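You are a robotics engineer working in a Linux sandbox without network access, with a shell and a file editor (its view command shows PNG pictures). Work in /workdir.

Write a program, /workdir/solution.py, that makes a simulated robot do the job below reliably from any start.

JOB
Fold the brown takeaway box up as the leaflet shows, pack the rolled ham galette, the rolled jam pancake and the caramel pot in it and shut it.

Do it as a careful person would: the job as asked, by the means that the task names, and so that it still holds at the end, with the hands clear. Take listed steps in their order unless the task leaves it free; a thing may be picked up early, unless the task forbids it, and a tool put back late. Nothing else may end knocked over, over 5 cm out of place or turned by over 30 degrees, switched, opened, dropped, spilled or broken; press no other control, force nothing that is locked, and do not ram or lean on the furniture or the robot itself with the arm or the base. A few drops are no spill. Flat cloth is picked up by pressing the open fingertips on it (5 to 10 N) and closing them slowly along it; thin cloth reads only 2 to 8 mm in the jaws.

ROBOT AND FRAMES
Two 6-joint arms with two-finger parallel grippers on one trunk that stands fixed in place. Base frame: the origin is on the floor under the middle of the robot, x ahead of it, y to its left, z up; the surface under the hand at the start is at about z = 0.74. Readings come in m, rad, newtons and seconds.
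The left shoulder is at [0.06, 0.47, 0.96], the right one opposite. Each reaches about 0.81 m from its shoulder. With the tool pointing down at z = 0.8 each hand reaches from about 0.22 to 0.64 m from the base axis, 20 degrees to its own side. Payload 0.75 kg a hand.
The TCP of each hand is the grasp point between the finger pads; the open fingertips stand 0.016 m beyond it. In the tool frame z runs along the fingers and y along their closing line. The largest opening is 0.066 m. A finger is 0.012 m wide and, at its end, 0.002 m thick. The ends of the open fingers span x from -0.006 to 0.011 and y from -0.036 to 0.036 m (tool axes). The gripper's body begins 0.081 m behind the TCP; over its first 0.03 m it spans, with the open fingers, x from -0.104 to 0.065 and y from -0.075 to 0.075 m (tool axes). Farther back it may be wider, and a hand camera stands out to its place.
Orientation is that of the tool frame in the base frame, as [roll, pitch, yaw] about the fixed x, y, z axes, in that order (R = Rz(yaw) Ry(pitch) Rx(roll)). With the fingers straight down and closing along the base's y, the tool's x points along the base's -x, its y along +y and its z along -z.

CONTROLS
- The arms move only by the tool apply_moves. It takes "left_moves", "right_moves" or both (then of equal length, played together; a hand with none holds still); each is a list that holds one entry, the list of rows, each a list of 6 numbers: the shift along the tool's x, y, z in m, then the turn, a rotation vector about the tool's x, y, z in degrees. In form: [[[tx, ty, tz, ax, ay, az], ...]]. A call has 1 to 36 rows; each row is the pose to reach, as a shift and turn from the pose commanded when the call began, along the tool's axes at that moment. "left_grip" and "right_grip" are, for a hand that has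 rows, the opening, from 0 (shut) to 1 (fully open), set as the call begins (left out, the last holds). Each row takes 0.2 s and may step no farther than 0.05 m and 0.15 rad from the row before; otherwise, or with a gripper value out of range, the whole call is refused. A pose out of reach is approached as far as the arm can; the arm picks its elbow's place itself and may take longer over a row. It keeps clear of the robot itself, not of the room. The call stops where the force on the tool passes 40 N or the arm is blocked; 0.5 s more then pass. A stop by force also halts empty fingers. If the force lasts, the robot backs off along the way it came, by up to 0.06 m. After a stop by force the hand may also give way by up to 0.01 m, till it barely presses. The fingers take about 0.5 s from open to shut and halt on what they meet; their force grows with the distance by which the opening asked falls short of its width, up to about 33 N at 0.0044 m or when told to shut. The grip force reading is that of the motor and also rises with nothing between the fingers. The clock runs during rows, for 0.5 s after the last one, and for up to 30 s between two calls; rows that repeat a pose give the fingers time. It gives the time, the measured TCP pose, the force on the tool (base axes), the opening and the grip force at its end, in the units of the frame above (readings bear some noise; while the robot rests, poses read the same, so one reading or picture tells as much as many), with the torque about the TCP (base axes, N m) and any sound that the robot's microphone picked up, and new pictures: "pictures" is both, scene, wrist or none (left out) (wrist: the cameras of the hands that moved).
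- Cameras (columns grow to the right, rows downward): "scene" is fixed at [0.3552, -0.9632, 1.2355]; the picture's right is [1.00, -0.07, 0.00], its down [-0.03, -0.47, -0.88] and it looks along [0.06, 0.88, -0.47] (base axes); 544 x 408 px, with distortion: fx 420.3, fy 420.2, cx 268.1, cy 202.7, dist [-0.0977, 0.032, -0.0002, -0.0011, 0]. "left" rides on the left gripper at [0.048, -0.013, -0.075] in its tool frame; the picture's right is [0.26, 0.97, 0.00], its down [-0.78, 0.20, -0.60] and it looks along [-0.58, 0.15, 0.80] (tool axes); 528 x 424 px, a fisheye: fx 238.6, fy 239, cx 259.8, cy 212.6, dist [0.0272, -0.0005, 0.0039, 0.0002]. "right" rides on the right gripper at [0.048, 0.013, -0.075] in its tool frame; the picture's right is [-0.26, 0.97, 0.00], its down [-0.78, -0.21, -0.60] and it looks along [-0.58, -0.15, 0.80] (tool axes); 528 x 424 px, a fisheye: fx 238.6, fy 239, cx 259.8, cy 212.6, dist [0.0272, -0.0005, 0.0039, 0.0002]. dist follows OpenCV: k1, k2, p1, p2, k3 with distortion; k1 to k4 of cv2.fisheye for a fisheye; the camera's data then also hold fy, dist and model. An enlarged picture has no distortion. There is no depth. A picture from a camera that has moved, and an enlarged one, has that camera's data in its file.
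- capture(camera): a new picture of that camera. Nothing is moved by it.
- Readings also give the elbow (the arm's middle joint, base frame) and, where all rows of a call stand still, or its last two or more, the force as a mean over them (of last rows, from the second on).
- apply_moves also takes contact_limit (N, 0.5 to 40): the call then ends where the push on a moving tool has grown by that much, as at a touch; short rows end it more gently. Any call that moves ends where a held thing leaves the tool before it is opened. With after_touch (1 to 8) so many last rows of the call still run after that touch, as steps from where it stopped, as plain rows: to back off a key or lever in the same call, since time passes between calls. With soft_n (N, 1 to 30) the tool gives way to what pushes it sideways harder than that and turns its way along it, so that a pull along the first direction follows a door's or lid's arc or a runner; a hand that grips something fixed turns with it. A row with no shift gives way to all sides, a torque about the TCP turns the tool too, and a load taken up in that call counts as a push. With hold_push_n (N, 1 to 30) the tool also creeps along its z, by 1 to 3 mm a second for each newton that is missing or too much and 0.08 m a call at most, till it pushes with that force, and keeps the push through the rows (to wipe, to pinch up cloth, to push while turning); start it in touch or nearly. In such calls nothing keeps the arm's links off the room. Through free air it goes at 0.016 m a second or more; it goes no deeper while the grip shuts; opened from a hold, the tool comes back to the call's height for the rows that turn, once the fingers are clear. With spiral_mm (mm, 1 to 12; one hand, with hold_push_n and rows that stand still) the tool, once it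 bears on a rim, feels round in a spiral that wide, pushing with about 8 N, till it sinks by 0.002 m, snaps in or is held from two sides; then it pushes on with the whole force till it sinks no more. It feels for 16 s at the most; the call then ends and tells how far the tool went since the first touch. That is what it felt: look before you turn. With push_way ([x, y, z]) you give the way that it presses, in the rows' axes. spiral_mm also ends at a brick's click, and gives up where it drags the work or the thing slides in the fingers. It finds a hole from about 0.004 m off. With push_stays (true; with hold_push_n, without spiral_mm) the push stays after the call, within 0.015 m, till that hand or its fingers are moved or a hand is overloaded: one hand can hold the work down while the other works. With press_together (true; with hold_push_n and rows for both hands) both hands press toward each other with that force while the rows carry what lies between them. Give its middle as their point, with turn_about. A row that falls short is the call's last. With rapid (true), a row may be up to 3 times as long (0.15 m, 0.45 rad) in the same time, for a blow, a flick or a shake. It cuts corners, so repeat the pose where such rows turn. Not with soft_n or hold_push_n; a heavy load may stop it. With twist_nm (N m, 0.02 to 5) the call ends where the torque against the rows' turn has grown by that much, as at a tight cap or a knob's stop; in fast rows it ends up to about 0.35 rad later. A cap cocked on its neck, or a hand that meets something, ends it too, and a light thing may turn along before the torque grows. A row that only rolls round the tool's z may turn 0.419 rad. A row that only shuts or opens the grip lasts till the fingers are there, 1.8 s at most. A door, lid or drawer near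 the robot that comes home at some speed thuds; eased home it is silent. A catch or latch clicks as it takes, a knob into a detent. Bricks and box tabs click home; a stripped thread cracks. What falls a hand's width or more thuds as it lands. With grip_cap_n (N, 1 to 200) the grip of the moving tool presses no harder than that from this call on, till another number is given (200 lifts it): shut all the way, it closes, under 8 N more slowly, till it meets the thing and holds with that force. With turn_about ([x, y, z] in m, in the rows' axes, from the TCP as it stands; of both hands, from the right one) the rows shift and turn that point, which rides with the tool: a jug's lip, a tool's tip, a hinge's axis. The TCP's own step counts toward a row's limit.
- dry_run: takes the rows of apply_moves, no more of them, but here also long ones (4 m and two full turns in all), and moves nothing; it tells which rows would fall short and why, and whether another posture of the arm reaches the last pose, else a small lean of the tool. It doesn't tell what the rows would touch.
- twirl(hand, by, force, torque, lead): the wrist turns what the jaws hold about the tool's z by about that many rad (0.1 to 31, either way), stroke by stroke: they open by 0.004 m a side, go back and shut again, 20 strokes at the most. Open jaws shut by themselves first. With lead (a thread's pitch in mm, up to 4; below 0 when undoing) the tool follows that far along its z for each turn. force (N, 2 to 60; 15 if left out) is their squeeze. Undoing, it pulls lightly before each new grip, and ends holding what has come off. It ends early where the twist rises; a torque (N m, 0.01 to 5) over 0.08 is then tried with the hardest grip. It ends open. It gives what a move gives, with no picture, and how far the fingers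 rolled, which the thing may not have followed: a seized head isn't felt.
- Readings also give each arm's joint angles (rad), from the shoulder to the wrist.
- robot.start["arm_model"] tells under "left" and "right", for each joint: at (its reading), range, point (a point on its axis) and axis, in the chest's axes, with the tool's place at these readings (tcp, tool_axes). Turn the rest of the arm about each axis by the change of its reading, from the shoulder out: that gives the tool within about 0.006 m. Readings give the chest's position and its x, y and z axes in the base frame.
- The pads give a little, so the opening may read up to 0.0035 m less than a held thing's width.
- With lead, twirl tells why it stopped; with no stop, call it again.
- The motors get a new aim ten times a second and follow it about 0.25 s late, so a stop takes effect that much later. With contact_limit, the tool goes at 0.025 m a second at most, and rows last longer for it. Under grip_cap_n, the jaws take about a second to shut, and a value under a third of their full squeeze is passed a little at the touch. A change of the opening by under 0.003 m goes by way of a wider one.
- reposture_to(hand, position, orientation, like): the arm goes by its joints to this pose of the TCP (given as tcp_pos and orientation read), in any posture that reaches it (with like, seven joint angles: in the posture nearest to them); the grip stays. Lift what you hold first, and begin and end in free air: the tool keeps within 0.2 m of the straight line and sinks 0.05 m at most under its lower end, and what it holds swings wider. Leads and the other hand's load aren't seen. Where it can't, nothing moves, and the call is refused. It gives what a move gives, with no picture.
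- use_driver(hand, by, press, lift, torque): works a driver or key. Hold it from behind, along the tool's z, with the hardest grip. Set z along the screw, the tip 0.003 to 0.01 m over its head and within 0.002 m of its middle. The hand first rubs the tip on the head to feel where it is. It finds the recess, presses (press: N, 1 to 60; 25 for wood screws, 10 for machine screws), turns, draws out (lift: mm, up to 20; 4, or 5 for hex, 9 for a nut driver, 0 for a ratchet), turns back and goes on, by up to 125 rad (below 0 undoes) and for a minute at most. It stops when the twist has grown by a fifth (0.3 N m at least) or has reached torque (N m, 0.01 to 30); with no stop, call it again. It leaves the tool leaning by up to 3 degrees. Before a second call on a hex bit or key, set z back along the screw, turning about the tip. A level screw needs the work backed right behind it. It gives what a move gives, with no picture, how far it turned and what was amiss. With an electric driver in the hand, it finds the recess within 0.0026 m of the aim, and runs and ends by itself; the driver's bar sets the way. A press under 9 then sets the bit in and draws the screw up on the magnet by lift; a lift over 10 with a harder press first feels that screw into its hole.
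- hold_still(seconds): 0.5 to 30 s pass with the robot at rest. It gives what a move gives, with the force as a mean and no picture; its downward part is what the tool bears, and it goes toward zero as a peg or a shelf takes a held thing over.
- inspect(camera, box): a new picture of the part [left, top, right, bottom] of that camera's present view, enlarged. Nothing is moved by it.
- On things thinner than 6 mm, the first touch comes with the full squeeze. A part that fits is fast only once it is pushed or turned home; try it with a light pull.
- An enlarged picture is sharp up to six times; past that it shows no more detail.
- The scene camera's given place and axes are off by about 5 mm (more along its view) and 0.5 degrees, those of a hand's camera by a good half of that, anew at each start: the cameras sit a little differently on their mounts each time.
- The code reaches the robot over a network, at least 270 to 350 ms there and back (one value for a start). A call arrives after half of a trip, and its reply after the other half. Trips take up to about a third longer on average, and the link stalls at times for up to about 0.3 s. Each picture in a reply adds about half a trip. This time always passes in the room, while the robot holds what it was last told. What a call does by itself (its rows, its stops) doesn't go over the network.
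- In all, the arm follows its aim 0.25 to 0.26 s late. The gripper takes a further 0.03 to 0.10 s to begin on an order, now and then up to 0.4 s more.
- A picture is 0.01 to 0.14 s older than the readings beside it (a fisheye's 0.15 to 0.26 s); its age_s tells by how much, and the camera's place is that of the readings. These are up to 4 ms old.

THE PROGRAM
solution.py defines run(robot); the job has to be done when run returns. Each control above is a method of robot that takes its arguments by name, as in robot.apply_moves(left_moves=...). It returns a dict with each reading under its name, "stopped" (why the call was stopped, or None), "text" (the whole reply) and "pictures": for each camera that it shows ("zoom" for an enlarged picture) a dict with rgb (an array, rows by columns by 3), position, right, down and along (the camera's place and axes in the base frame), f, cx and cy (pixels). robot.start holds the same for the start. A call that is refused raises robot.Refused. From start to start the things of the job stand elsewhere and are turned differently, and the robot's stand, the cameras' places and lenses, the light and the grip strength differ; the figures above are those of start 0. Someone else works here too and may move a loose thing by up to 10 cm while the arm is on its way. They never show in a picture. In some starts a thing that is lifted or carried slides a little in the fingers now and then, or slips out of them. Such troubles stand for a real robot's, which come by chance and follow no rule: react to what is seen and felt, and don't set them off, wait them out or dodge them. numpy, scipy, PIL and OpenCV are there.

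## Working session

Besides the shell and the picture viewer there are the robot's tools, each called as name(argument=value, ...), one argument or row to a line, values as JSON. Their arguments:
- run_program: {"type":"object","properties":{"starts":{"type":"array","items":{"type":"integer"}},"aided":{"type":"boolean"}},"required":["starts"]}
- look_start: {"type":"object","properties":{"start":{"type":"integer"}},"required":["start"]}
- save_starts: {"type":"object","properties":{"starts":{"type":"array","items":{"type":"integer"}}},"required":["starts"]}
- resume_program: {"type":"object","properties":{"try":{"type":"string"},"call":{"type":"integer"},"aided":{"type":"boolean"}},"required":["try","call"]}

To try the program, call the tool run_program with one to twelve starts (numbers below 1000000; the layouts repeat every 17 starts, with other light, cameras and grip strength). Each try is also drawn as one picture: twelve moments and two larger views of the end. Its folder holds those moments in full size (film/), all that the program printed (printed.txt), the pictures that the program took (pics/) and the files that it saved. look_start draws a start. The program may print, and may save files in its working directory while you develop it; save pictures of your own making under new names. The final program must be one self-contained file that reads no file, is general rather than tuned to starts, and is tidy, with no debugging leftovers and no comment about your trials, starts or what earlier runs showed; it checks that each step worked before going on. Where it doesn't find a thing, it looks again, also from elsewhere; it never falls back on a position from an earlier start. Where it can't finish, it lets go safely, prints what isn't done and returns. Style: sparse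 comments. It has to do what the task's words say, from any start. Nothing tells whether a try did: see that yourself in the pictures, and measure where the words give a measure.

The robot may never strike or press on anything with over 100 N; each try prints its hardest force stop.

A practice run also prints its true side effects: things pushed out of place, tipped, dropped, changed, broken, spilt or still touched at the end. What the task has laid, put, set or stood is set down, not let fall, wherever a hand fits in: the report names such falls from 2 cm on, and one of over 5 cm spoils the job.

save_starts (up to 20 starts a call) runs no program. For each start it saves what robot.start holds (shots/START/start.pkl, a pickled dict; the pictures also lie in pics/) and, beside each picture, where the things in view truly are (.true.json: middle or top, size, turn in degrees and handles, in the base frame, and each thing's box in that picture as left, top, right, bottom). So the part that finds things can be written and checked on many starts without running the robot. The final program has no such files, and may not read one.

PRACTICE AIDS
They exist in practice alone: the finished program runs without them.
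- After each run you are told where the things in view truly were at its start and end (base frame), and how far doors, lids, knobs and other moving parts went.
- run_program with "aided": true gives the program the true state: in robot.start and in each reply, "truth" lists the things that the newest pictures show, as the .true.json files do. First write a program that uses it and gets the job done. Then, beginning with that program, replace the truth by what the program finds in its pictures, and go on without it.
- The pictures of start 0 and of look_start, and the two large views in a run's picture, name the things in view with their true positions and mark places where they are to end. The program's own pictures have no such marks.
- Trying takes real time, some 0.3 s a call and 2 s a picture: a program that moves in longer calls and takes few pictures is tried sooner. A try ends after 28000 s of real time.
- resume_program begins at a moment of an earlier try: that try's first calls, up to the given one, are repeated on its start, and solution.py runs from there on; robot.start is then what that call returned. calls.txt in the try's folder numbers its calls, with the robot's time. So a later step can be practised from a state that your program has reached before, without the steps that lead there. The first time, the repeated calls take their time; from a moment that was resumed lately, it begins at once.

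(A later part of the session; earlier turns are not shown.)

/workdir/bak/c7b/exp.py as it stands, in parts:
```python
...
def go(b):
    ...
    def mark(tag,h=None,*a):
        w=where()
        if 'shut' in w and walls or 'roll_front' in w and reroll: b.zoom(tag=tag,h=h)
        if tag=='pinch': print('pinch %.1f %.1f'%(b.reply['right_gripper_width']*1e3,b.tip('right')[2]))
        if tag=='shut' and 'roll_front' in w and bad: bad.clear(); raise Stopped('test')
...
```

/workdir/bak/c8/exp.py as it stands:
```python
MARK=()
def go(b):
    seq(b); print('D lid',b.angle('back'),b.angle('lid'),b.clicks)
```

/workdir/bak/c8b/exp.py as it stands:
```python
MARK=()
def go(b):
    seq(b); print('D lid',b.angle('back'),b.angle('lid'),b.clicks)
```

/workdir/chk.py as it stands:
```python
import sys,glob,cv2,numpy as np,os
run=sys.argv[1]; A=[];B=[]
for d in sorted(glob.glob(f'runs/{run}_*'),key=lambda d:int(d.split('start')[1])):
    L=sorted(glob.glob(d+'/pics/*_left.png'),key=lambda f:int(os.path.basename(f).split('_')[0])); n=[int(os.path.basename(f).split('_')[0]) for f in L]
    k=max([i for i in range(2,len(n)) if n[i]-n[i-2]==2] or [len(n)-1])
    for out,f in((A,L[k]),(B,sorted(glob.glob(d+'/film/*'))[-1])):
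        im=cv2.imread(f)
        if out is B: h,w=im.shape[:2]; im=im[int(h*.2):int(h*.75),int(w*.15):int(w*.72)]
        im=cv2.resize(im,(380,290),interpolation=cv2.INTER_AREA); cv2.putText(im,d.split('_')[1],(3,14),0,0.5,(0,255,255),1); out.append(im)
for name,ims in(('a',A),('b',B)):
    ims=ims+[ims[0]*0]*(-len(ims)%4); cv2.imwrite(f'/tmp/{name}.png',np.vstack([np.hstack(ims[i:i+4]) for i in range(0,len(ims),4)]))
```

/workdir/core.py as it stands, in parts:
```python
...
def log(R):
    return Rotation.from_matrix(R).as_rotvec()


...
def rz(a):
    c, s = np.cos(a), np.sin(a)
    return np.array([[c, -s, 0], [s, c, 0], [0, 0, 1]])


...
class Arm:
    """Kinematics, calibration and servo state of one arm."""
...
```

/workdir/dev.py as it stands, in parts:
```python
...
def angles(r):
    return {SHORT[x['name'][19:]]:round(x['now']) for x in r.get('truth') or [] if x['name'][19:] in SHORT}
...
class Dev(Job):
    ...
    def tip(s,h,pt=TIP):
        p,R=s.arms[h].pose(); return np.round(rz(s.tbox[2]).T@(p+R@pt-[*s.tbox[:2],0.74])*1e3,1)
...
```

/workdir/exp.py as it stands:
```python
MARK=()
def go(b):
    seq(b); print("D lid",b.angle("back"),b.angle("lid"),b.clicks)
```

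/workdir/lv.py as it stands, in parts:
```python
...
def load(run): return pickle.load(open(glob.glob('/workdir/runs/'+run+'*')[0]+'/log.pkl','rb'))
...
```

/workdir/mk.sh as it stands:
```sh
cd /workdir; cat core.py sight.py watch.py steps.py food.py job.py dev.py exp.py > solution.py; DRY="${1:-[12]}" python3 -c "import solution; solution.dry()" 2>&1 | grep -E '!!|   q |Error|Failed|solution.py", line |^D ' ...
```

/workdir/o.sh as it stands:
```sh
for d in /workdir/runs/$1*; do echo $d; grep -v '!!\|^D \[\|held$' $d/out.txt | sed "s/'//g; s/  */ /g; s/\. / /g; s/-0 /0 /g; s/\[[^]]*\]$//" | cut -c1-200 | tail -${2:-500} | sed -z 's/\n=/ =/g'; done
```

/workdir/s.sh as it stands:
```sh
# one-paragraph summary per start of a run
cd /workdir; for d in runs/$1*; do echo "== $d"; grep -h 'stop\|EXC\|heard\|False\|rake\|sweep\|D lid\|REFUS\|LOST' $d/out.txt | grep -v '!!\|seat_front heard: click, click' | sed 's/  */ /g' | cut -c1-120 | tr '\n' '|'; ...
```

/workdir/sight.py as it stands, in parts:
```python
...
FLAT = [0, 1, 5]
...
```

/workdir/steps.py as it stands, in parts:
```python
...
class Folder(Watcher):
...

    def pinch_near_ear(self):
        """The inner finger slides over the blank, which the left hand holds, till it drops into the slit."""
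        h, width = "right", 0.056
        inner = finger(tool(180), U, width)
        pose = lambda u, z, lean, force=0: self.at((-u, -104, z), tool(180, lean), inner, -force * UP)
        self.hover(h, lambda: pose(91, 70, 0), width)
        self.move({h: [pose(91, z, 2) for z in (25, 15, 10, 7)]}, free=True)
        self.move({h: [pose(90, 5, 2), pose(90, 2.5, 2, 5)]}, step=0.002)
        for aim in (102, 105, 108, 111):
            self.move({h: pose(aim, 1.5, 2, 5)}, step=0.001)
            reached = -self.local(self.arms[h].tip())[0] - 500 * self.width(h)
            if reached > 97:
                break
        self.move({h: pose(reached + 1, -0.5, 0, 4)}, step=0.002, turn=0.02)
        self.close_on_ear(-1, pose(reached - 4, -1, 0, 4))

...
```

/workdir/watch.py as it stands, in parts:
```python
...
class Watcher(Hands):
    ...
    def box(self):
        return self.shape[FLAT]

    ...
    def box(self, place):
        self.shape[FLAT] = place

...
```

```bash
cd /workdir
python3 - <<'EOF'
s=open('chk.py').read()
s=s.replace("k=max([i for i in range(2,len(n)) if n[i]-n[i-2]==2] or [len(n)-1])","k=max(i for i in range(len(n)) if not os.path.exists(d+'/pics/%03d_right.png'%(n[i]+1)))").replace("(380,290)","(320,245)")
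open('chk.py','w').write(s)
EOF
python3 chk.py 081; python3 - <<'EOF'
import itertools
for d in ('081_start40123','081_start860001'):
    L=[l.split() for l in open(f'/workdir/runs/{d}/calls.txt') if l[0].isdigit()]
    print(d,' '.join(f"{g[0][0]}{k[0]}{len(g)}" for k,g in ((k,list(g)) for k,g in itertools.groupby(L,key=lambda l:l[3])) if k[0]!='c'))
EOF
```

```text
081_start40123 1r2 3a16 20a1 22a3 26a1 28a4 33a2 36a1 38a3 42a1 44a4 49a2 52a1 54a3 58a1 60a4 65a3 70a4 76a9 87a1 90a8 100a1 103a4 109a1 112a5 119a17 138a1 141a8 151a1 154a4 160a6 168a2 172a6 180a2 184a9 195a2 199a16 215r3 218a10 230a10 242a1 245a7 254a10 266a1 269a7 278a10 290a1 293a4 299a6 307a1 310a6 318a1 321a9 332a1 335a14 351a2 355a14 371a2 375a7 384a6 392a2 395a3 399a2 402a1 404a3 408a1 412a4 417a2 420a1 422a3 426a5 432a2 435a1 437a3 441a1 445a4 450a2 453a1 455a3 459a1 463a4 473a1 476a3 481a19 502a2
081_start860001 1r2 3a17 22a5 29a4 35a4 41a9 52a1 55a8 65a1 68a4 74a1 77a5 84a16 102a1 105a8 115a1 118a4 124a6 132a1 135a6 143a2 147a9 158a2 162a15 177r2 179a11 192a1 193r1 194a9 205a1 208a4 214a6 222a2 226a6 234a1 237a9 248a1 251a14 267a2 271a14 287a2 291a7 300a6 308a2 311a2 314a1 316a3 320a1 324a4 329a2 332a1 334a3 338a1 342a4 347a3 351a1 353a3 357a1 361a4 371a1 374a3 379a19 400a2
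```

View /tmp/a.png

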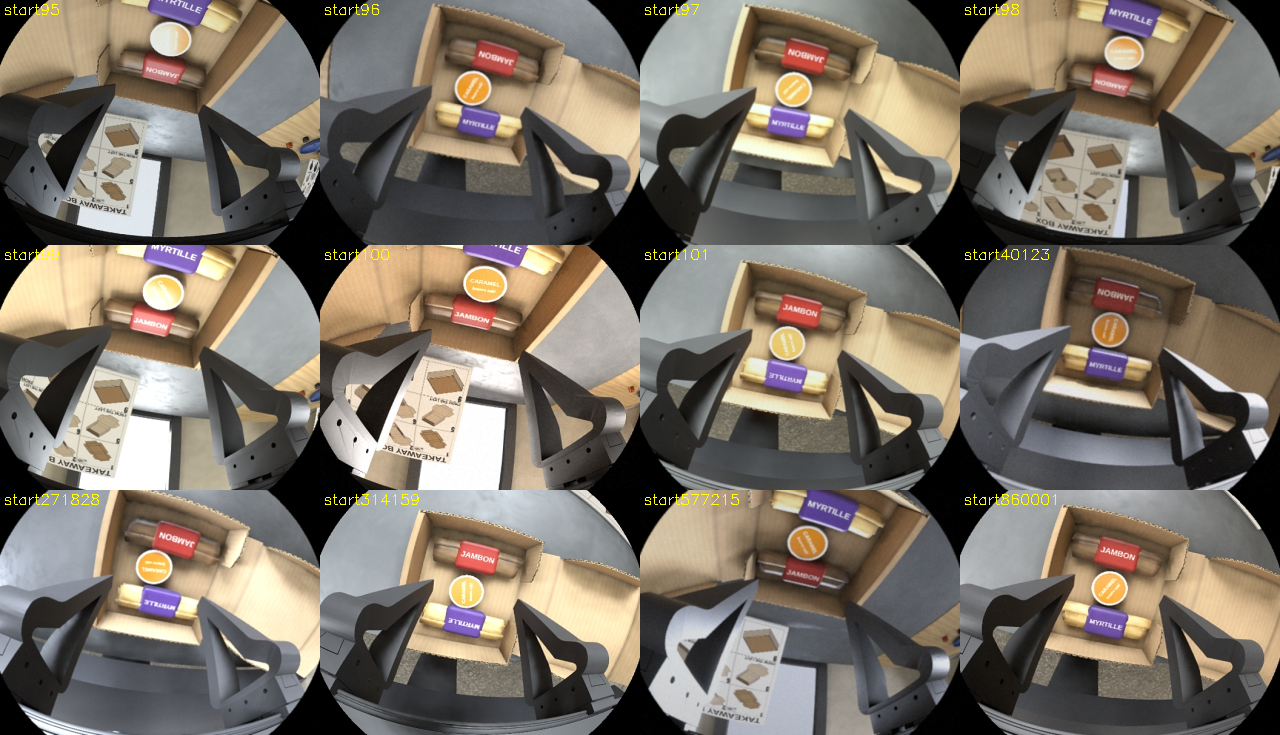

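View /tmp/b.png

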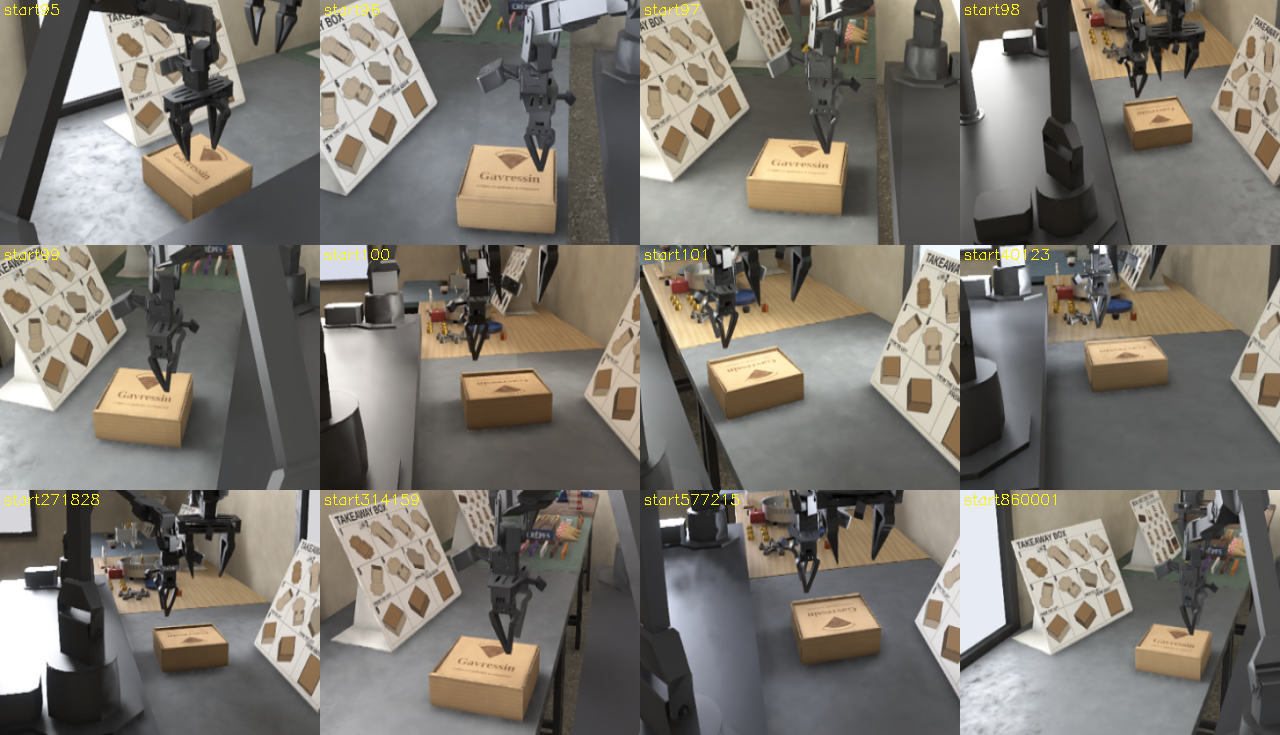

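```bash
cd /workdir && cat > peek.py <<'EOF'
def run(robot):
    s=robot.start
    print(s.get('heard'),s.get('stopped'),s['left_gripper_width'],s['left_tcp_pos'],s['right_tcp_pos'],s['left_ft_force'],s['right_ft_force'])
    r=robot.capture(camera='scene'); T=r['truth']+robot.capture(camera='left')['truth']
    print({x['name'][19:]:x.get('now') for x in T if 'now' in x})
EOF
cp peek.py solution.py
```

```text
(no output)
```

resume_program(
  try="081_start40123",
  call=231,
  aided=true,
)

```text
start 40123: the program ran to its end; ended at 500 s after 2 calls; force stops 0; side effects: crepe box front is still touched; crepe box roll is still touched; crepe box inner is still touched; picture: runs/082_start40123/film.png
truly, at the start (base frame, m): brown takeaway box middle [0.35, -0.248, 0.741], turned 138.0 degrees; rolled ham galette middle [0.489, 0.06, 0.752], turned 113.0 degrees; brown takeaway box inside top [0.348, -0.249, 0.743], turned 138.0 degrees; rolled jam pancake middle [0.266, 0.092, 0.752], turned -5.0 degrees; caramel pot middle [0.335, 0.002, 0.749], turned -179.0 degrees; brown takeaway box back wall middle [0.275, -0.33, 0.741], turned to -0.0 degrees (shut 90.0, open 0.0); brown takeaway box right side middle [0.26, -0.167, 0.741], turned to 0.0 degrees (shut 90.0, open 0.0); brown takeaway box left side middle [0.439, -0.329, 0.741], turned to -0.0 degrees (shut 90.0, open 0.0); brown takeaway box front wall middle [0.424, -0.166, 0.741], turned to -0.0 degrees (shut 90.0, open 0.0); brown takeaway box right back ear middle [0.186, -0.249, 0.741], turned to 0.0 degrees (shut 90.0, open 0.0); brown takeaway box left back ear middle [0.365, -0.41, 0.741], turned to 0.0 degrees (shut 90.0, open 0.0); brown takeaway box wall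 top middle [0.444, -0.144, 0.741], turned to -0.0 degrees (shut 90.0, open 0.0); brown takeaway box right front ear middle [0.334, -0.085, 0.741], turned to -0.0 degrees (shut 90.0, open 0.0); brown takeaway box left front ear middle [0.513, -0.247, 0.741], turned to -0.0 degrees (shut 90.0, open 0.0); brown takeaway box inner wall middle [0.464, -0.122, 0.741], turned to -0.0 degrees (shut 90.0, open 0.0); brown takeaway box lid middle [0.204, -0.408, 0.741], turned to -0.0 degrees (shut 90.0, open 0.0)
truly, at the end (base frame, m): brown takeaway box middle [0.386, -0.067, 0.742], turned -180.0 degrees; rolled ham galette middle [0.454, 0.143, 0.752], turned 148.0 degrees; brown takeaway box inside top [0.386, -0.068, 0.743], turned -180.0 degrees; rolled jam pancake middle [0.475, 0.23, 0.752], turned -29.0 degrees; caramel pot middle [0.344, 0.242, 0.749], turned -179.0 degrees; brown takeaway box front wall middle [0.385, 0.018, 0.768], turned to 90.0 degrees (shut 90.0, open 0.0); brown takeaway box inner wall middle [0.385, 0.011, 0.769], turned to 97.0 degrees (shut 90.0, open 0.0); brown takeaway box wall top middle [0.385, 0.014, 0.795], turned to 83.5 degrees (shut 90.0, open 0.0); brown takeaway box right side middle [0.291, -0.067, 0.769], turned to 88.9 degrees (shut 90.0, open 0.0); brown takeaway box left side middle [0.48, -0.066, 0.769], turned to 88.9 degrees (shut 90.0, open 0.0); brown takeaway box right back ear middle [0.292, -0.177, 0.769], turned to 0.6 degrees (shut 90.0, open 0.0); brown takeaway box back wall middle [0.386, -0.177, 0.742], turned to -0.6 degrees (shut 90.0, open 0.0); brown takeaway box left back ear middle [0.481, -0.176, 0.769], turned to -0.7 degrees (shut 90.0, open 0.0); brown takeaway box lid middle [0.387, -0.283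, 0.742], turned to 0.0 degrees (shut 90.0, open 0.0); brown takeaway box right lid wing middle [0.277, -0.287, 0.742], turned to 0.1 degrees (shut 90.0, open 0.0); brown takeaway box left lid wing middle [0.497, -0.286, 0.742], turned to 0.7 degrees (shut 90.0, open 0.0)
truly, parts that move: brown takeaway box back wall turns from 90 (shut) to 0 (open) degrees: -0 at the start, -0.6 to 0.6 on the way, -0.6 at the end; brown takeaway box right side turns from 90 (shut) to 0 (open) degrees: 0 at the start, 0 to 126.4 on the way, 88.9 at the end; brown takeaway box left side turns from 90 (shut) to 0 (open) degrees: -0 at the start, -0.1 to 136.5 on the way, 88.9 at the end; brown takeaway box front wall turns from 90 (shut) to 0 (open) degrees: -0 at the start, -0 to 90.6 on the way, 90 at the end; brown takeaway box right back ear turns from 90 (shut) to 0 (open) degrees: 0 at the start, -1.7 to 1.3 on the way, 0.6 at the end; brown takeaway box left back ear turns from 90 (shut) to 0 (open) degrees: 0 at the start, -3.1 to 1.2 on the way, -0.7 at the end; brown takeaway box wall top turns from 90 (shut) to 0 (open) degrees: -0 at the start, -0 to 96.6 on the way, 83.5 at the end; brown takeaway box right front ear turns from 90 (shut) to 0 (open) degrees: -0 at the start, -0 to 163.5 on the way, 89.6 at the end
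None None 0.0088 [0.3955, 0.0143, 0.7666] [0.2907, 0.0122, 0.8111] [2.2, -1.1, 8.9] [-1.6, -1.4, 29.8]
{'front wall': 90.0, 'inner wall': 97.6, 'wall top': 82.9, 'right front ear': 89.6, 'left front ear': 89.6, 'right side': 88.9, 'left side': 88.9, 'right back ear': 0.6, 'back wall': -0.6, 'left back ear': -0.7, 'lid': 0.0}
```

```bash
cd /workdir && cp bak/final_080.py solution.py; for d in runs/076_*; do echo $d; grep -h 'heard\|=.*inner wall' $d/out.txt | tr '\n' '|' | cut -c1-200; echo; done; cat lg.py; ls runs/081_start40123/pics/*.png | xargs -n1 basename | awk -F_ '$1>240 && $1<320' | tr '\n' ' '
```

```text
runs/076_start54
   >> 221 seat_front heard: click, click|

runs/076_start57
   >> 196 seat_front heard: click, click|=206 inner wall|

runs/076_start68
   >> 203 seat_front heard: click, click|=213 inner wall|

runs/076_start70
   >> 230 seat_front heard: click, click|=240 inner wall|

runs/076_start71
   >> 217 seat_front heard: click, click|=227 inner wall|

runs/076_start72
   >> 195 seat_front heard: click, click|=212 inner wall|

runs/076_start74
   >> 201 seat_front heard: click, click|=211 inner wall|

runs/076_start75
   >> 198 seat_front heard: click, click|=208 inner wall|

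runs/076_start78
   >> 194 seat_front heard: click, click|=204 inner wall|

runs/076_start79
   >> 227 seat_front heard: click, click|=237 inner wall|

import sys,glob
exec(open('/workdir/off.py').read()); exec(open('/workdir/dev.py').read())
d=glob.glob('/workdir/runs/'+sys.argv[1]+'*')[0]; a,b=int(sys.argv[2]),int(sys.argv[3]); hs=sys.argv[4] if len(sys.argv)>4 else 'lr'
L=pickle.load(open(d+'/log.pkl','rb'))
for n,name,k,r,st,w in L:
    if not(a<=n<=b) or name!='apply_moves': continue
    o='%d %s t%.0f'%(n,w.split('/')[-1][:10],r['time'])
    for h in HANDS:
        if h[0] not in hs: continue
        arm=Arm(L[0][3],h); arm.__dict__.update(st[0][h]); box=st[1]['shape'][FLAT]
        f=lambda q:np.round(rz(box[2]).T@(arm.tip(q)-[*box[:2],0.74])*1e3).astype(int)
        o+=' %s%s %s%s w%.1f F%s'%(h[0],'*' if h+'_moves' in k else '',f(arm.q),f(arm.aim)-f(arm.q),r[h+'_gripper_width']*1e3,np.round(r[h+'_ft_force']).astype(int))
    print(re.sub(r'\[ +','[',re.sub(' +',' ',o)),(r['stopped'] or '')[:70],r.get('heard') or '')
265_left.png 266_right.png 278_left.png 279_right.png 281_left.png 282_right.png 291_left.png 292_right.png 304_left.png 305_right.png 307_left.png 308_right.png 316_left.png 317_right.png 
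```

```bash
cd /workdir && printf 'MARK=("seat_front",)\ndef go(b):\n    seq(b,last="inner wall"); print("D lid",b.clicks)\n' > exp.py && sh mk.sh "[12]" | tail -2
```

```text
D lid 0
D time 522
```

run_program(
  starts=[40123,860001,94],
  aided=true,
)

```text
start 40123: the program ran to its end; ended at 527 s after 253 calls; force stops 0; side effects: none; picture: runs/083_start40123/film.png
truly, at the start (base frame, m): brown takeaway box middle [0.35, -0.248, 0.741], turned 138.0 degrees; rolled ham galette middle [0.489, 0.06, 0.752], turned 113.0 degrees; brown takeaway box inside top [0.348, -0.249, 0.743], turned 138.0 degrees; rolled jam pancake middle [0.266, 0.092, 0.752], turned -5.0 degrees; caramel pot middle [0.335, 0.002, 0.749], turned -179.0 degrees; brown takeaway box back wall middle [0.275, -0.33, 0.741], turned to -0.0 degrees (shut 90.0, open 0.0); brown takeaway box right side middle [0.26, -0.167, 0.741], turned to 0.0 degrees (shut 90.0, open 0.0); brown takeaway box left side middle [0.439, -0.329, 0.741], turned to -0.0 degrees (shut 90.0, open 0.0); brown takeaway box front wall middle [0.424, -0.166, 0.741], turned to -0.0 degrees (shut 90.0, open 0.0); brown takeaway box right back ear middle [0.186, -0.249, 0.741], turned to 0.0 degrees (shut 90.0, open 0.0); brown takeaway box left back ear middle [0.365, -0.41, 0.741], turned to 0.0 degrees (shut 90.0, open 0.0); brown takeaway box wall top middle [0.444, -0.144, 0.741], turned to -0.0 degrees (shut 90.0, open 0.0); brown takeaway box right front ear middle [0.334, -0.085, 0.741], turned to -0.0 degrees (shut 90.0, open 0.0); brown takeaway box left front ear middle [0.513, -0.247, 0.741], turned to -0.0 degrees (shut 90.0, open 0.0); brown takeaway box inner wall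 middle [0.464, -0.122, 0.741], turned to -0.0 degrees (shut 90.0, open 0.0); brown takeaway box lid middle [0.204, -0.408, 0.741], turned to -0.0 degrees (shut 90.0, open 0.0)
truly, at the end (base frame, m): brown takeaway box middle [0.38, -0.066, 0.742], turned -179.0 degrees; rolled ham galette middle [0.456, 0.144, 0.752], turned 149.0 degrees; brown takeaway box inside top [0.38, -0.067, 0.743], turned -179.0 degrees; rolled jam pancake middle [0.507, 0.214, 0.752], turned -30.0 degrees; caramel pot middle [0.344, 0.244, 0.749], turned -179.0 degrees; brown takeaway box wall top middle [0.379, 0.015, 0.794], turned to 93.9 degrees (shut 90.0, open 0.0); brown takeaway box front wall middle [0.379, 0.019, 0.768], turned to 89.5 degrees (shut 90.0, open 0.0); brown takeaway box inner wall middle [0.379, 0.012, 0.768], turned to 85.3 degrees (shut 90.0, open 0.0); brown takeaway box lid middle [0.382, -0.282, 0.741], turned to 0.0 degrees (shut 90.0, open 0.0); brown takeaway box back wall middle [0.381, -0.176, 0.741], turned to -0.0 degrees (shut 90.0, open 0.0); brown takeaway box left front ear middle [0.444, 0.016, 0.768], turned to 89.6 degrees (shut 90.0, open 0.0); brown takeaway box right front ear middle [0.314, 0.015, 0.768], turned to 89.6 degrees (shut 90.0, open 0.0); brown takeaway box left back ear middle [0.476, -0.175, 0.768], turned to -0.8 degrees (shut 90.0, open 0.0); brown takeaway box right back ear middle [0.287, -0.177, 0.768], turned to 0.4 degrees (shut 90.0, open 0.0); brown takeaway box left lid wing middle [0.492, -0.284, 0.742], turned to 0.6 degrees (shut 90.0, open 0.0); brown takeaway box right lid wing middle [0.272, -0.286, 0.742], turned to 0.2 degrees (shut 90.0, open 0.0)
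truly, parts that move: brown takeaway box back wall turns from 90 (shut) to 0 (open) degrees: -0 at the start, -1.2 to 0.6 on the way, -0 at the end; brown takeaway box right side turns from 90 (shut) to 0 (open) degrees: 0 at the start, 0 to 128.9 on the way, 89.7 at the end; brown takeaway box left side turns from 90 (shut) to 0 (open) degrees: -0 at the start, -0.1 to 136.1 on the way, 89.7 at the end; brown takeaway box front wall turns from 90 (shut) to 0 (open) degrees: -0 at the start, -0 to 90.6 on the way, 89.5 at the end; brown takeaway box right back ear turns from 90 (shut) to 0 (open) degrees: 0 at the start, -1.7 to 1.3 on the way, 0.4 at the end; brown takeaway box left back ear turns from 90 (shut) to 0 (open) degrees: 0 at the start, -2.6 to 0.8 on the way, -0.8 at the end; brown takeaway box wall top turns from 90 (shut) to 0 (open) degrees: -0 at the start, -0 to 96.5 on the way, 93.9 at the end; brown takeaway box right front ear turns from 90 (shut) to 0 (open) degrees: -0 at the start, -0 to 163.7 on the way, 89.6 at the end

start 860001: the program ran to its end; ended at 455 s after 205 calls; force stops 0; side effects: none; picture: runs/083_start860001/film.png
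truly, at the start (base frame, m): brown takeaway box middle [0.444, -0.089, 0.741], turned -168.0 degrees; rolled ham galette middle [0.623, 0.237, 0.752], turned 26.0 degrees; brown takeaway box inside top [0.445, -0.091, 0.743], turned -168.0 degrees; rolled jam pancake middle [0.466, 0.3, 0.752], turned -100.0 degrees; caramel pot middle [0.355, 0.241, 0.749], turned -27.0 degrees; brown takeaway box right front ear middle [0.304, -0.006, 0.741], turned to -0.0 degrees (shut 90.0, open 0.0); brown takeaway box right side middle [0.326, -0.114, 0.741], turned to 0.0 degrees (shut 90.0, open 0.0); brown takeaway box front wall middle [0.422, 0.019, 0.741], turned to -0.0 degrees (shut 90.0, open 0.0); brown takeaway box wall top middle [0.416, 0.048, 0.741], turned to -0.0 degrees (shut 90.0, open 0.0); brown takeaway box right back ear middle [0.348, -0.221, 0.741], turned to 0.0 degrees (shut 90.0, open 0.0); brown takeaway box inner wall middle [0.41, 0.077, 0.741], turned to -0.0 degrees (shut 90.0, open 0.0); brown takeaway box back wall middle [0.467, -0.198, 0.741], turned to -0.0 degrees (shut 90.0, open 0.0); brown takeaway box left front ear middle [0.541, 0.042, 0.741], turned to -0.0 degrees (shut 90.0, open 0.0); brown takeaway box left side middle [0.563, -0.065, 0.741], turned to 0.0 degrees (shut 90.0, open 0.0); brown takeaway box right lid wing middle [0.38, -0.327, 0.741], turned to 0.0 degrees (shut 90.0, open 0.0); brown takeaway box lid middle [0.488, -0.301, 0.741], turned to 0.0 degrees (shut 90.0, open 0.0)
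truly, at the end (base frame, m): brown takeaway box middle [0.383, -0.071, 0.742], turned 179.0 degrees; rolled ham galette middle [0.623, 0.237, 0.752], turned 26.0 degrees; brown takeaway box inside top [0.383, -0.072, 0.743], turned 179.0 degrees; rolled jam pancake middle [0.466, 0.3, 0.752], turned -100.0 degrees; caramel pot middle [0.355, 0.241, 0.749], turned -27.0 degrees; brown takeaway box wall top middle [0.384, 0.01, 0.794], turned to 94.0 degrees (shut 90.0, open 0.0); brown takeaway box front wall middle [0.384, 0.014, 0.768], turned to 89.5 degrees (shut 90.0, open 0.0); brown takeaway box inner wall middle [0.384, 0.007, 0.768], turned to 85.2 degrees (shut 90.0, open 0.0); brown takeaway box lid middle [0.381, -0.287, 0.741], turned to 0.0 degrees (shut 90.0, open 0.0); brown takeaway box back wall middle [0.382, -0.181, 0.742], turned to -0.0 degrees (shut 90.0, open 0.0); brown takeaway box left back ear middle [0.476, -0.182, 0.768], turned to -0.5 degrees (shut 90.0, open 0.0); brown takeaway box right front ear middle [0.319, 0.011, 0.768], turned to 89.6 degrees (shut 90.0, open 0.0); brown takeaway box right back ear middle [0.288, -0.18, 0.768], turned to 0.3 degrees (shut 90.0, open 0.0); brown takeaway box left lid wing middle [0.491, -0.291, 0.742], turned to 0.6 degrees (shut 90.0, open 0.0); brown takeaway box right lid wing middle [0.271, -0.289, 0.742], turned to 0.2 degrees (shut 90.0, open 0.0); brown takeaway box lid flap middle [0.38, -0.388, 0.742], turned to 0.0 degrees (shut 90.0, open 0.0)
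truly, parts that move: brown takeaway box right front ear turns from 90 (shut) to 0 (open) degrees: -0 at the start, -0 to 163.9 on the way, 89.6 at the end; brown takeaway box right side turns from 90 (shut) to 0 (open) degrees: 0 at the start, 0 to 129.7 on the way, 89.7 at the end; brown takeaway box front wall turns from 90 (shut) to 0 (open) degrees: -0 at the start, -0 to 90.6 on the way, 89.5 at the end; brown takeaway box wall top turns from 90 (shut) to 0 (open) degrees: -0 at the start, -0 to 97.2 on the way, 94 at the end; brown takeaway box right back ear turns from 90 (shut) to 0 (open) degrees: 0 at the start, -1.1 to 1 on the way, 0.3 at the end; brown takeaway box inner wall turns from 90 (shut) to 0 (open) degrees: -0 at the start, -0 to 109.1 on the way, 85.2 at the end; brown takeaway box back wall turns from 90 (shut) to 0 (open) degrees: -0 at the start, -0.2 to 0.6 on the way, -0 at the end; brown takeaway box left front ear turns from 90 (shut) to 0 (open) degrees: -0 at the start, -4.3 to 134.1 on the way, 89.6 at the end

start 94: the program ran to its end; ended at 616 s after 304 calls; force stops 0; side effects: none; picture: runs/083_start94/film.png
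truly, at the start (base frame, m): brown takeaway box middle [0.339, -0.05, 0.741], turned 178.0 degrees; rolled ham galette middle [0.557, 0.062, 0.752], turned 164.0 degrees; brown takeaway box inside top [0.339, -0.052, 0.743], turned 178.0 degrees; rolled jam pancake middle [0.38, 0.192, 0.752], turned -14.0 degrees; caramel pot middle [0.304, 0.337, 0.749], turned 57.0 degrees; brown takeaway box right side middle [0.218, -0.047, 0.741], turned to 0.0 degrees (shut 90.0, open 0.0); brown takeaway box back wall middle [0.335, -0.161, 0.741], turned to -0.0 degrees (shut 90.0, open 0.0); brown takeaway box right back ear middle [0.215, -0.157, 0.741], turned to 0.0 degrees (shut 90.0, open 0.0); brown takeaway box front wall middle [0.343, 0.06, 0.741], turned to -0.0 degrees (shut 90.0, open 0.0); brown takeaway box right front ear middle [0.222, 0.063, 0.741], turned to -0.0 degrees (shut 90.0, open 0.0); brown takeaway box wall top middle [0.343, 0.09, 0.741], turned to -0.0 degrees (shut 90.0, open 0.0); brown takeaway box inner wall middle [0.344, 0.119, 0.741], turned to -0.0 degrees (shut 90.0, open 0.0); brown takeaway box left side middle [0.46, -0.054, 0.741], turned to 0.0 degrees (shut 90.0, open 0.0); brown takeaway box left back ear middle [0.456, -0.164, 0.741], turned to 0.0 degrees (shut 90.0, open 0.0); brown takeaway box lid middle [0.332, -0.267, 0.741], turned to 0.0 degrees (shut 90.0, open 0.0); brown takeaway box right lid wing middle [0.222, -0.266, 0.741], turned to 0.0 degrees (shut 90.0, open 0.0)
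truly, at the end (base frame, m): brown takeaway box middle [0.384, -0.08, 0.742], turned 177.0 degrees; rolled ham galette middle [0.513, 0.22, 0.752], turned 120.0 degrees; brown takeaway box inside top [0.384, -0.082, 0.743], turned 177.0 degrees; rolled jam pancake middle [0.38, 0.23, 0.752], turned -59.0 degrees; caramel pot middle [0.304, 0.337, 0.749], turned 57.0 degrees; brown takeaway box wall top middle [0.388, 0.001, 0.794], turned to 92.3 degrees (shut 90.0, open 0.0); brown takeaway box front wall middle [0.388, 0.004, 0.768], turned to 89.5 degrees (shut 90.0, open 0.0); brown takeaway box lid middle [0.373, -0.296, 0.741], turned to 0.0 degrees (shut 90.0, open 0.0); brown takeaway box back wall middle [0.378, -0.191, 0.742], turned to -0.0 degrees (shut 90.0, open 0.0); brown takeaway box left back ear middle [0.473, -0.195, 0.768], turned to -0.6 degrees (shut 90.0, open 0.0); brown takeaway box inner wall middle [0.387, -0.003, 0.768], turned to 86.9 degrees (shut 90.0, open 0.0); brown takeaway box right back ear middle [0.284, -0.186, 0.768], turned to 0.3 degrees (shut 90.0, open 0.0); brown takeaway box left front ear middle [0.452, -0.003, 0.768], turned to 89.6 degrees (shut 90.0, open 0.0); brown takeaway box left lid wing middle [0.483, -0.305, 0.742], turned to 0.6 degrees (shut 90.0, open 0.0); brown takeaway box right lid wing middle [0.263, -0.294, 0.742], turned to 0.2 degrees (shut 90.0, open 0.0); brown takeaway box lid flap middle [0.368, -0.397, 0.742], turned to 0.0 degrees (shut 90.0, open 0.0)
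truly, parts that move: brown takeaway box right side turns from 90 (shut) to 0 (open) degrees: 0 at the start, 0 to 129.6 on the way, 89.5 at the end; brown takeaway box back wall turns from 90 (shut) to 0 (open) degrees: -0 at the start, -0.3 to 0.6 on the way, -0 at the end; brown takeaway box right back ear turns from 90 (shut) to 0 (open) degrees: 0 at the start, -0.5 to 1.4 on the way, 0.3 at the end; brown takeaway box front wall turns from 90 (shut) to 0 (open) degrees: -0 at the start, -0 to 90.6 on the way, 89.5 at the end; brown takeaway box right front ear turns from 90 (shut) to 0 (open) degrees: -0 at the start, -0 to 161.2 on the way, 89.6 at the end; brown takeaway box wall top turns from 90 (shut) to 0 (open) degrees: -0 at the start, -0 to 96.5 on the way, 92.3 at the end; brown takeaway box inner wall turns from 90 (shut) to 0 (open) degrees: -0 at the start, -0 to 109 on the way, 86.9 at the end; brown takeaway box left side turns from 90 (shut) to 0 (open) degrees: 0 at the start, 0 to 136.7 on the way, 89.5 at the end
```

```bash
cd /workdir && cp bak/final_080.py solution.py; for s in 40123 860001 94; do echo == $s; grep -h '^#\|heard' runs/083_start$s/out.txt | sed 's/  */ /g' | cut -c1-170; done; sh s.sh 083_start94 | cut -c1-700; grep -h 'gauge\|^=' runs/083_start94/out.txt | tr '\n' ' '
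```

```text
== 40123
 >> 240 seat_front heard: click, click
#241 ('seat', 0.0) T80 I100 box [376.3 -67.6 -0.2] [-82.6 74.4 54. ] [-2.9, -5.6, 24.7]
#243 ('seated', 0.0) T89 I90 box [376.3 -67.6 -0.2] [-82.1 73.6 53.2] [-2.0, -3.6, 23.2]
#247 ('both', 0.0) T94 I85 box [376.3 -67.6 -0.2] [45. 76.1 54.1] [-1.0, 0.2, 18.2]
== 860001
#193 ('seat', 0.0) T74 I106 box [382.7 -69. -0.4] [-82.8 80.3 57.1] [-0.9, -0.6, 29.7]
 >> 194 seat_front heard: click, click
#195 ('seated', 0.0) T90 I89 box [382.7 -68.8 -0.2] [-81.9 79.4 55.2] [0.1, 0.7, 28.1]
#199 ('both', 0.0) T94 I85 box [382.7 -68.8 -0.2] [45.4 79.5 54.1] [-11.1, 13.3, 17.8]
== 94
 >> 290 seat_front heard: click, click
#291 ('seat', 0.0) T81 I100 box [387.6 -72.8 -1. ] [-83.5 76.7 54.3] [-0.6, 0.5, 28.4]
#293 ('seated', 0.0) T90 I89 box [385.2 -75.8 -2.7] [-83.2 76.7 53.2] [0.1, 0.9, 23.6]
== runs/083_start94
D carry stop the galette is not held well|D carry stop the galette is not held well|D stop the ear was missed|D stop the ear was missed|D stop the left arm does not reach that far|D lid 2|
Sp23 Sp70 Sp89 Sp71 Sn24 Sn66 Sn88 Sp65 EFp65 EFn83 F42 Sp62 F90 EFn90 T74 I106 Sp88 EFp90 
gauge -1.7 1.6 0.3 =14 set up =113 far side =215 near side =232 far front ear =243 near front ear =257 front wall =304 inner wall 
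```

```bash
cd /workdir && sh o.sh 083_start94 | head -60 | cut -c1-170
```

```text
/workdir/runs/083_start94
gauge -1.7 1.6 0.3
FF14-14 [ 5 -3 -2] [ 3 1 -1] [ 2 -2 0] . =14 set up
D carry galette [565 57 162.] -> [520 210 120.] lean 32 off -3 cpu 10
F19 galette true [559 59 752 164 0] uv [214 119.] err 4 -2 1 True
S21 gal lift 0 seen [-3 -2 0] true [ 5 -1] z 12 tilt 0
S25 gal lift 14 seen None true [ 7 -3] z 10 tilt 0
D carry stop the galette is not held well
F31 galette true [559 58 752 164 0] uv [214 118.] err 5 -1 1 True
D carry galette [565 57 165.] -> [520 210 120.] lean 32 off -3 cpu 11
F34 galette true [559 58 752 164 0] uv [214 118.] err 5 -1 1 True
S36 gal lift 0 seen [-2 -1 0] true [6 0] z 12 tilt 0
S40 gal lift 14 seen None true [ 8 -2] z 10 tilt 1
D carry stop the galette is not held well
F46 galette true [559 58 752 164 0] uv [214 118.] err 4 -2 1 True
D carry galette [564 56 165.] -> [520 210 120.] lean 32 off -3 cpu 12
F49 galette true [559 58 752 164 0] uv [214 118.] err 5 -2 1 True
S51 gal lift 0 seen [-3 -1 0] true [ 6 -1] z 12 tilt 0
S55 gal lift 14 seen None true [9 0] z 9 tilt 0
S57 gal lift 19 seen [ 5 -2 0] true [11 0] z 9 tilt 1
F62 galette true [516 217 752 120 0] uv [164 276.] err 3 -3 0 True
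D carry pancake [386 191 165.] -> [385 225 120.] lean 0 off 0 cpu 13
F65 pancake true [383 190 752 -14 0] uv [ 32 244.] err 2 0 0 True
S67 pan lift 0 seen [-2 -1 0] true [3 2] z 12 tilt 0
S71 pan lift 14 seen [-2 -1 0] true [3 0] z 13 tilt 0
S73 pan lift 19 seen [-2 -1 0] true [2 2] z 12 tilt 0
F78 pancake true [383 228 752 -59 0] uv [ 31 282.] err 2 -1 0 True
L100 Sp23 @355 -129 0 e 0 0 0.0 
L113 Sp70 @351 -126 0 e 0 0 -0.3  =113 far side
L122 Sp89 @408 -123 -7 e 0 0 -0.1 
L132 Sp71 @409 -124 -7 e 0 0 -0.1 136 0.89 {Sp: (85, 71)}
D stop the ear was missed
L158 @413 -125 -7 e 0 0 -0.2 {Sp: (80, 70)}
D stop the ear was missed
L184 @419 -127 -8 e 0 -1 -0.2 {Sp: (80, 70)}
L202 Sn24 @415 -123 -9 e 0 0 -0.1 
L215 Sn66 @414 -121 -8 e 0 0 -0.2  =215 near side
L224 Sn88 @367 -123 0 e 0 0 -0.1 
L232 Sp65 EFp65 @366 -124 0 e 0 0 -0.3  =232 far front ear
L243 EFn83 @366 -126 0 e -1 0 -0.1  =243 near front ear
L257 F42 Sp62 @367 -125 1 e 0 1 -0.1  =257 front wall
L288 F90 EFn90 T74 I106 Sp88 EFp90 @387 -72 -1 e -1 -2 -0.1 38 0.75 {I: (90, 106), T: (90, 74)}
 >> 290 seat_front heard: click, click
#291 (seat, 0.0) T81 I100 box [387.6 -72.8 -1 ] [-83.5 76.7 54.3] 
#293 (seated, 0.0) T90 I89 box [385.2 -75.8 -2.7] [-83.2 76.7 53.2] 
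D stop the left arm does not reach that far =304 inner wall
D lid 2
```

```bash
cd /workdir && python3 lg.py 083_start94 128 205 r | grep -v 'stand_by\|hover\|let_go\|withdraw\|press_fl' | cut -c1-120
```

```text
133 pinch_near t295 r* [-121 -104 6][2 0 2] w55.9 F[2 3 4]  
134 pinch_near t296 r* [-119 -105 3][1 1 0] w55.8 F[-4 -5 10]  
135 pinch_near t300 r* [-128 -107 3][-2 3 -1] w56.3 F[6 6 -5]  
136 pinch_near t301 r* [-129 -106 2][0 2 -2] w55.6 F[0 1 11]  
137 close_on_e t303 r* [-125 -106 1][1 2 -2] w40.8 F[-8 -10 17]  
159 pinch_near t339 r* [-119 -105 7][0 1 1] w55.8 F[2 2 4]  
160 pinch_near t340 r* [-119 -107 3][1 3 0] w55.3 F[-6 -8 10]  
161 pinch_near t344 r* [-127 -105 3][-3 1 -1] w55.9 F[8 6 -4]  
162 pinch_near t345 r* [-127 -105 1][-1 1 -1] w55.3 F[2 1 14]  
163 close_on_e t347 r* [-124 -104 1][1 0 -2] w41.7 F[-8 -8 13]  
185 pinch_near t383 r* [-117 -106 8][-2 2 0] w55.4 F[2 1 4]  
186 pinch_near t385 r* [-119 -105 3][1 1 0] w55.1 F[-4 -6 12]  
187 pinch_near t388 r* [-125 -105 1][-5 1 1] w56.4 F[12 5 -5]  
188 pinch_near t390 r* [-125 -106 -1][-1 2 0] w55.9 F[4 2 5]  
189 close_on_e t392 r* [-124 -106 -1][3 2 0] w46.6 F[-9 -10 14]  
192 start_side t400 r* [-118 -105 12][0 1 0] w46.6 F[-8 -7 9]  
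193 start_side t402 r* [-125 -104 -1][2 0 0] w51.7 F[6 7 -4]  
194 start_side t403 r* [-124 -105 -1][3 1 0] w45.2 F[-8 -6 9]  
195 start_side t405 r* [-117 -103 16][2 -1 1] w45.2 F[-9 -6 6]  
196 start_side t407 r* [-125 -102 13][2 -2 0] w58.1 F[9 6 -6]  
197 start_side t408 r* [-125 -102 70][2 -2 0] w58.1 F[-1 0 -6]  
```

```bash
cd /workdir && cat > t8.py <<'EOF'
import sys,glob
exec(open('/workdir/off.py').read()); exec(open('/workdir/dev.py').read())
for d in sorted(sum((glob.glob('/workdir/runs/'+p+'*') for p in sys.argv[2:]),[])):
    try: L=pickle.load(open(d+'/log.pkl','rb'))
    except Exception: continue
    o=[];last=None
    for n,name,k,r,st,w in L[1:]:
        if sys.argv[1]=='T':
            t=angles(r).get('T')
            if name=='point' and last and last>50: o.append('|')
            if t is not None and t>50 and t!=last: o.append(str(t))
            last=t if t is not None else last
        elif name=='apply_moves' and ('pinch_near_ear' in w and 'hover' not in w):
            arm=Arm(L[0][3],'right'); arm.__dict__.update(st[0]['right']); box=st[1]['shape'][FLAT]
            t=rz(box[2]).T@(arm.tip()-[*box[:2],0.74])*1e3; wd=r['right_gripper_width']*1e3
            o.append('W%.0f;'%wd if 'close' in w else '%.1f/%.1f'%(-t[0]-wd/2,t[2]) if t[2]<5 else '')
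    print(d[14:].replace('start',''),' '.join(o))
EOF
python3 t8.py T 075 076; python3 t8.py P 074 075 076 083
```

```text
075_51 57 65 66 67 68 74 89 94 95 94 92 88 90 87 88 89 69 71 72 82 83 | | | | 84 | 85 | | 84 | 85 83 84 |
075_54 51 65 66 67 68 69 74 75 90 96 94 71 72 81 90 91 92 94 | | | 93 | 92 | | 90 | | 91 90 88 90 91 90 89 88 87 88 86 85 84 85
075_55 54 65 66 67 68 69 75 91 97 96 86 81 71 72 74 91 93 94 95 | 94 | | | | 93 | | 92 | 90 89 90 |
075_57 
075_59 54 65 66 67 68 74 90 96 95 92 86 90 89 71 72 90 92 93 94 | | | 92 | | | | 90 | 91 88 87 88 |
075_60 55 65 66 67 68 69 75 91 96 97 96 83 79 71 72 76 90 92 93 95 | | | 94 | | | | 93 | 94 92 91 92 |
075_63 53 65 66 67 68 69 74 75 91 96 97 90 70 71 73 75 76 77 78 80 | 81 | | | | 82 | | 81 | 82 81 82 83 |
075_65 56 65 66 67 68 74 90 96 97 96 75 74 70 73 75 76 80 90 92 93 94 | | | 93 94 | | 93 | 92 93 | 91 | 92 90 89 88 |
076_54 58 65 66 67 68 69 75 76 90 95 96 71 72 81 90 92 93 94 93 94 93 94 95 94 93 92 93 94
076_57 53 65 66 67 68 69 75 76 92 96 97 83 71 72 74 75 76 77 78 81 89 91 92 94 | | | 93 | | | 92 | 90
076_68 56 65 66 67 68 69 74 75 91 96 80 82 70 72 80 90 91 92 93 | | | | | | | 92 | 90 88 90 |
076_70 56 65 66 67 68 69 74 91 96 95 92 94 95 86 88 70 71 80 87 91 92 94 | | | | 93 | | | 92 | 90 88 89 |
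076_71 62 65 66 67 68 69 73 74 91 95 96 70 72 73 82 90 92 94 | 92 | 91 | 90 89
076_72 54 65 66 67 68 75 90 96 97 95 96 85 79 69 71 72 81 91 93 94 | 93 | | | | | | 92 | 90 89 88 89 |
076_74 55 65 66 67 68 69 77 78 92 96 97 96 75 78 71 73 74 75 76 78 79 81 91 92 94 95 | 94 | | | | | | 93 | 91 90 |
076_75 53 65 66 67 68 74 91 97 98 97 96 82 71 74 75 81 90 93 94 | | | 93 | 94 | 93 | | 92 | 90 89 90 |
076_78 51 65 66 67 68 74 75 90 96 97 90 91 71 72 73 74 81 90 93 94 | | | | | | | 92 | 93 91 90 89 90 |
076_79 53 65 66 67 68 73 74 90 96 97 92 83 70 72 73 74 75 76 82 90 93 94 | | | | | 93 | | 92 | 90 89 88 90 |
074_19  92.4/4.9 94.9/4.9 97.8/4.2 97.7/1.3 W46;
074_24  92.2/4.0 96.4/2.8 97.5/2.5 97.7/0.1 W46;
074_27  90.6/4.0 96.9/3.4 97.2/2.4 97.2/0.1 W47;
074_30  90.4/3.6 96.6/2.8 97.3/2.8 97.6/-0.0 W46;
074_31  91.0/2.7 97.4/2.2 97.3/-1.3 W46;
074_32  91.4/4.6 95.9/3.7 97.4/3.0 97.3/0.7 W46;
074_33  91.3/3.3 97.9/3.0 98.0/-0.4 W46;
074_35  90.0/3.1 97.5/2.0 97.4/-1.2 W46;
074_39  90.9/2.1 97.0/1.1 97.8/0.9 98.0/-1.9 W47;
074_45  90.4/4.6 94.3/4.7 96.6/3.6 98.0/3.4 98.1/0.8 W46;
075_51  89.9/3.1 98.4/2.6 98.7/-1.0 W46;
075_54  90.7/3.5 98.7/2.9 98.3/-0.5 W46;
075_55  91.3/4.2 97.3/2.4 97.1/-0.2 W46;
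075_57 
075_59  90.0/4.2 95.0/4.4 99.3/3.9 99.1/0.1 W46;
075_60  91.2/3.4 97.7/2.6 97.4/-0.7 W46;
075_63  91.4/2.2 96.1/1.4 97.7/1.9 97.6/-1.6 W46;
075_65  90.9/3.7 96.9/2.4 98.1/2.2 98.0/-0.2 W47; W47;
076_54  90.5/3.9 98.6/3.0 98.5/-0.3 W46;
076_57  91.1/2.3 97.5/1.0 97.2/-1.7 W47;
076_68  90.7/3.0 97.4/2.1 97.2/-1.3 W46;
076_70  90.6/1.9 100.7/1.9 101.0/0.8 W41;  90.8/1.9 97.5/1.4 97.6/-1.8 W46;
076_71  91.6/3.2 98.7/2.6 98.8/-0.7 W46;
076_72  91.1/4.8 95.6/4.3 99.3/3.9 99.1/0.7 W46;
076_74  90.6/2.1 97.2/1.1 97.0/-1.8 W46;
076_75  91.4/4.1 96.1/3.6 97.3/3.0 97.4/0.3 W46;
076_78  90.4/3.8 97.8/3.6 97.9/-0.2 W46;
076_79  91.5/4.4 97.5/3.8 97.4/0.5 W47;
083_40123  91.9/2.6 96.5/2.1 97.0/1.3 100.6/1.0 100.4/-0.9 W46;
083_860001  90.4/2.3 97.5/1.6 97.7/-1.7 W47;
083_94  90.7/2.6 99.8/2.5 100.9/1.5 W41;  91.4/2.6 99.5/2.5 99.7/1.4 W42;  91.2/2.6 97.2/1.4 97.3/-1.2 W47;
```

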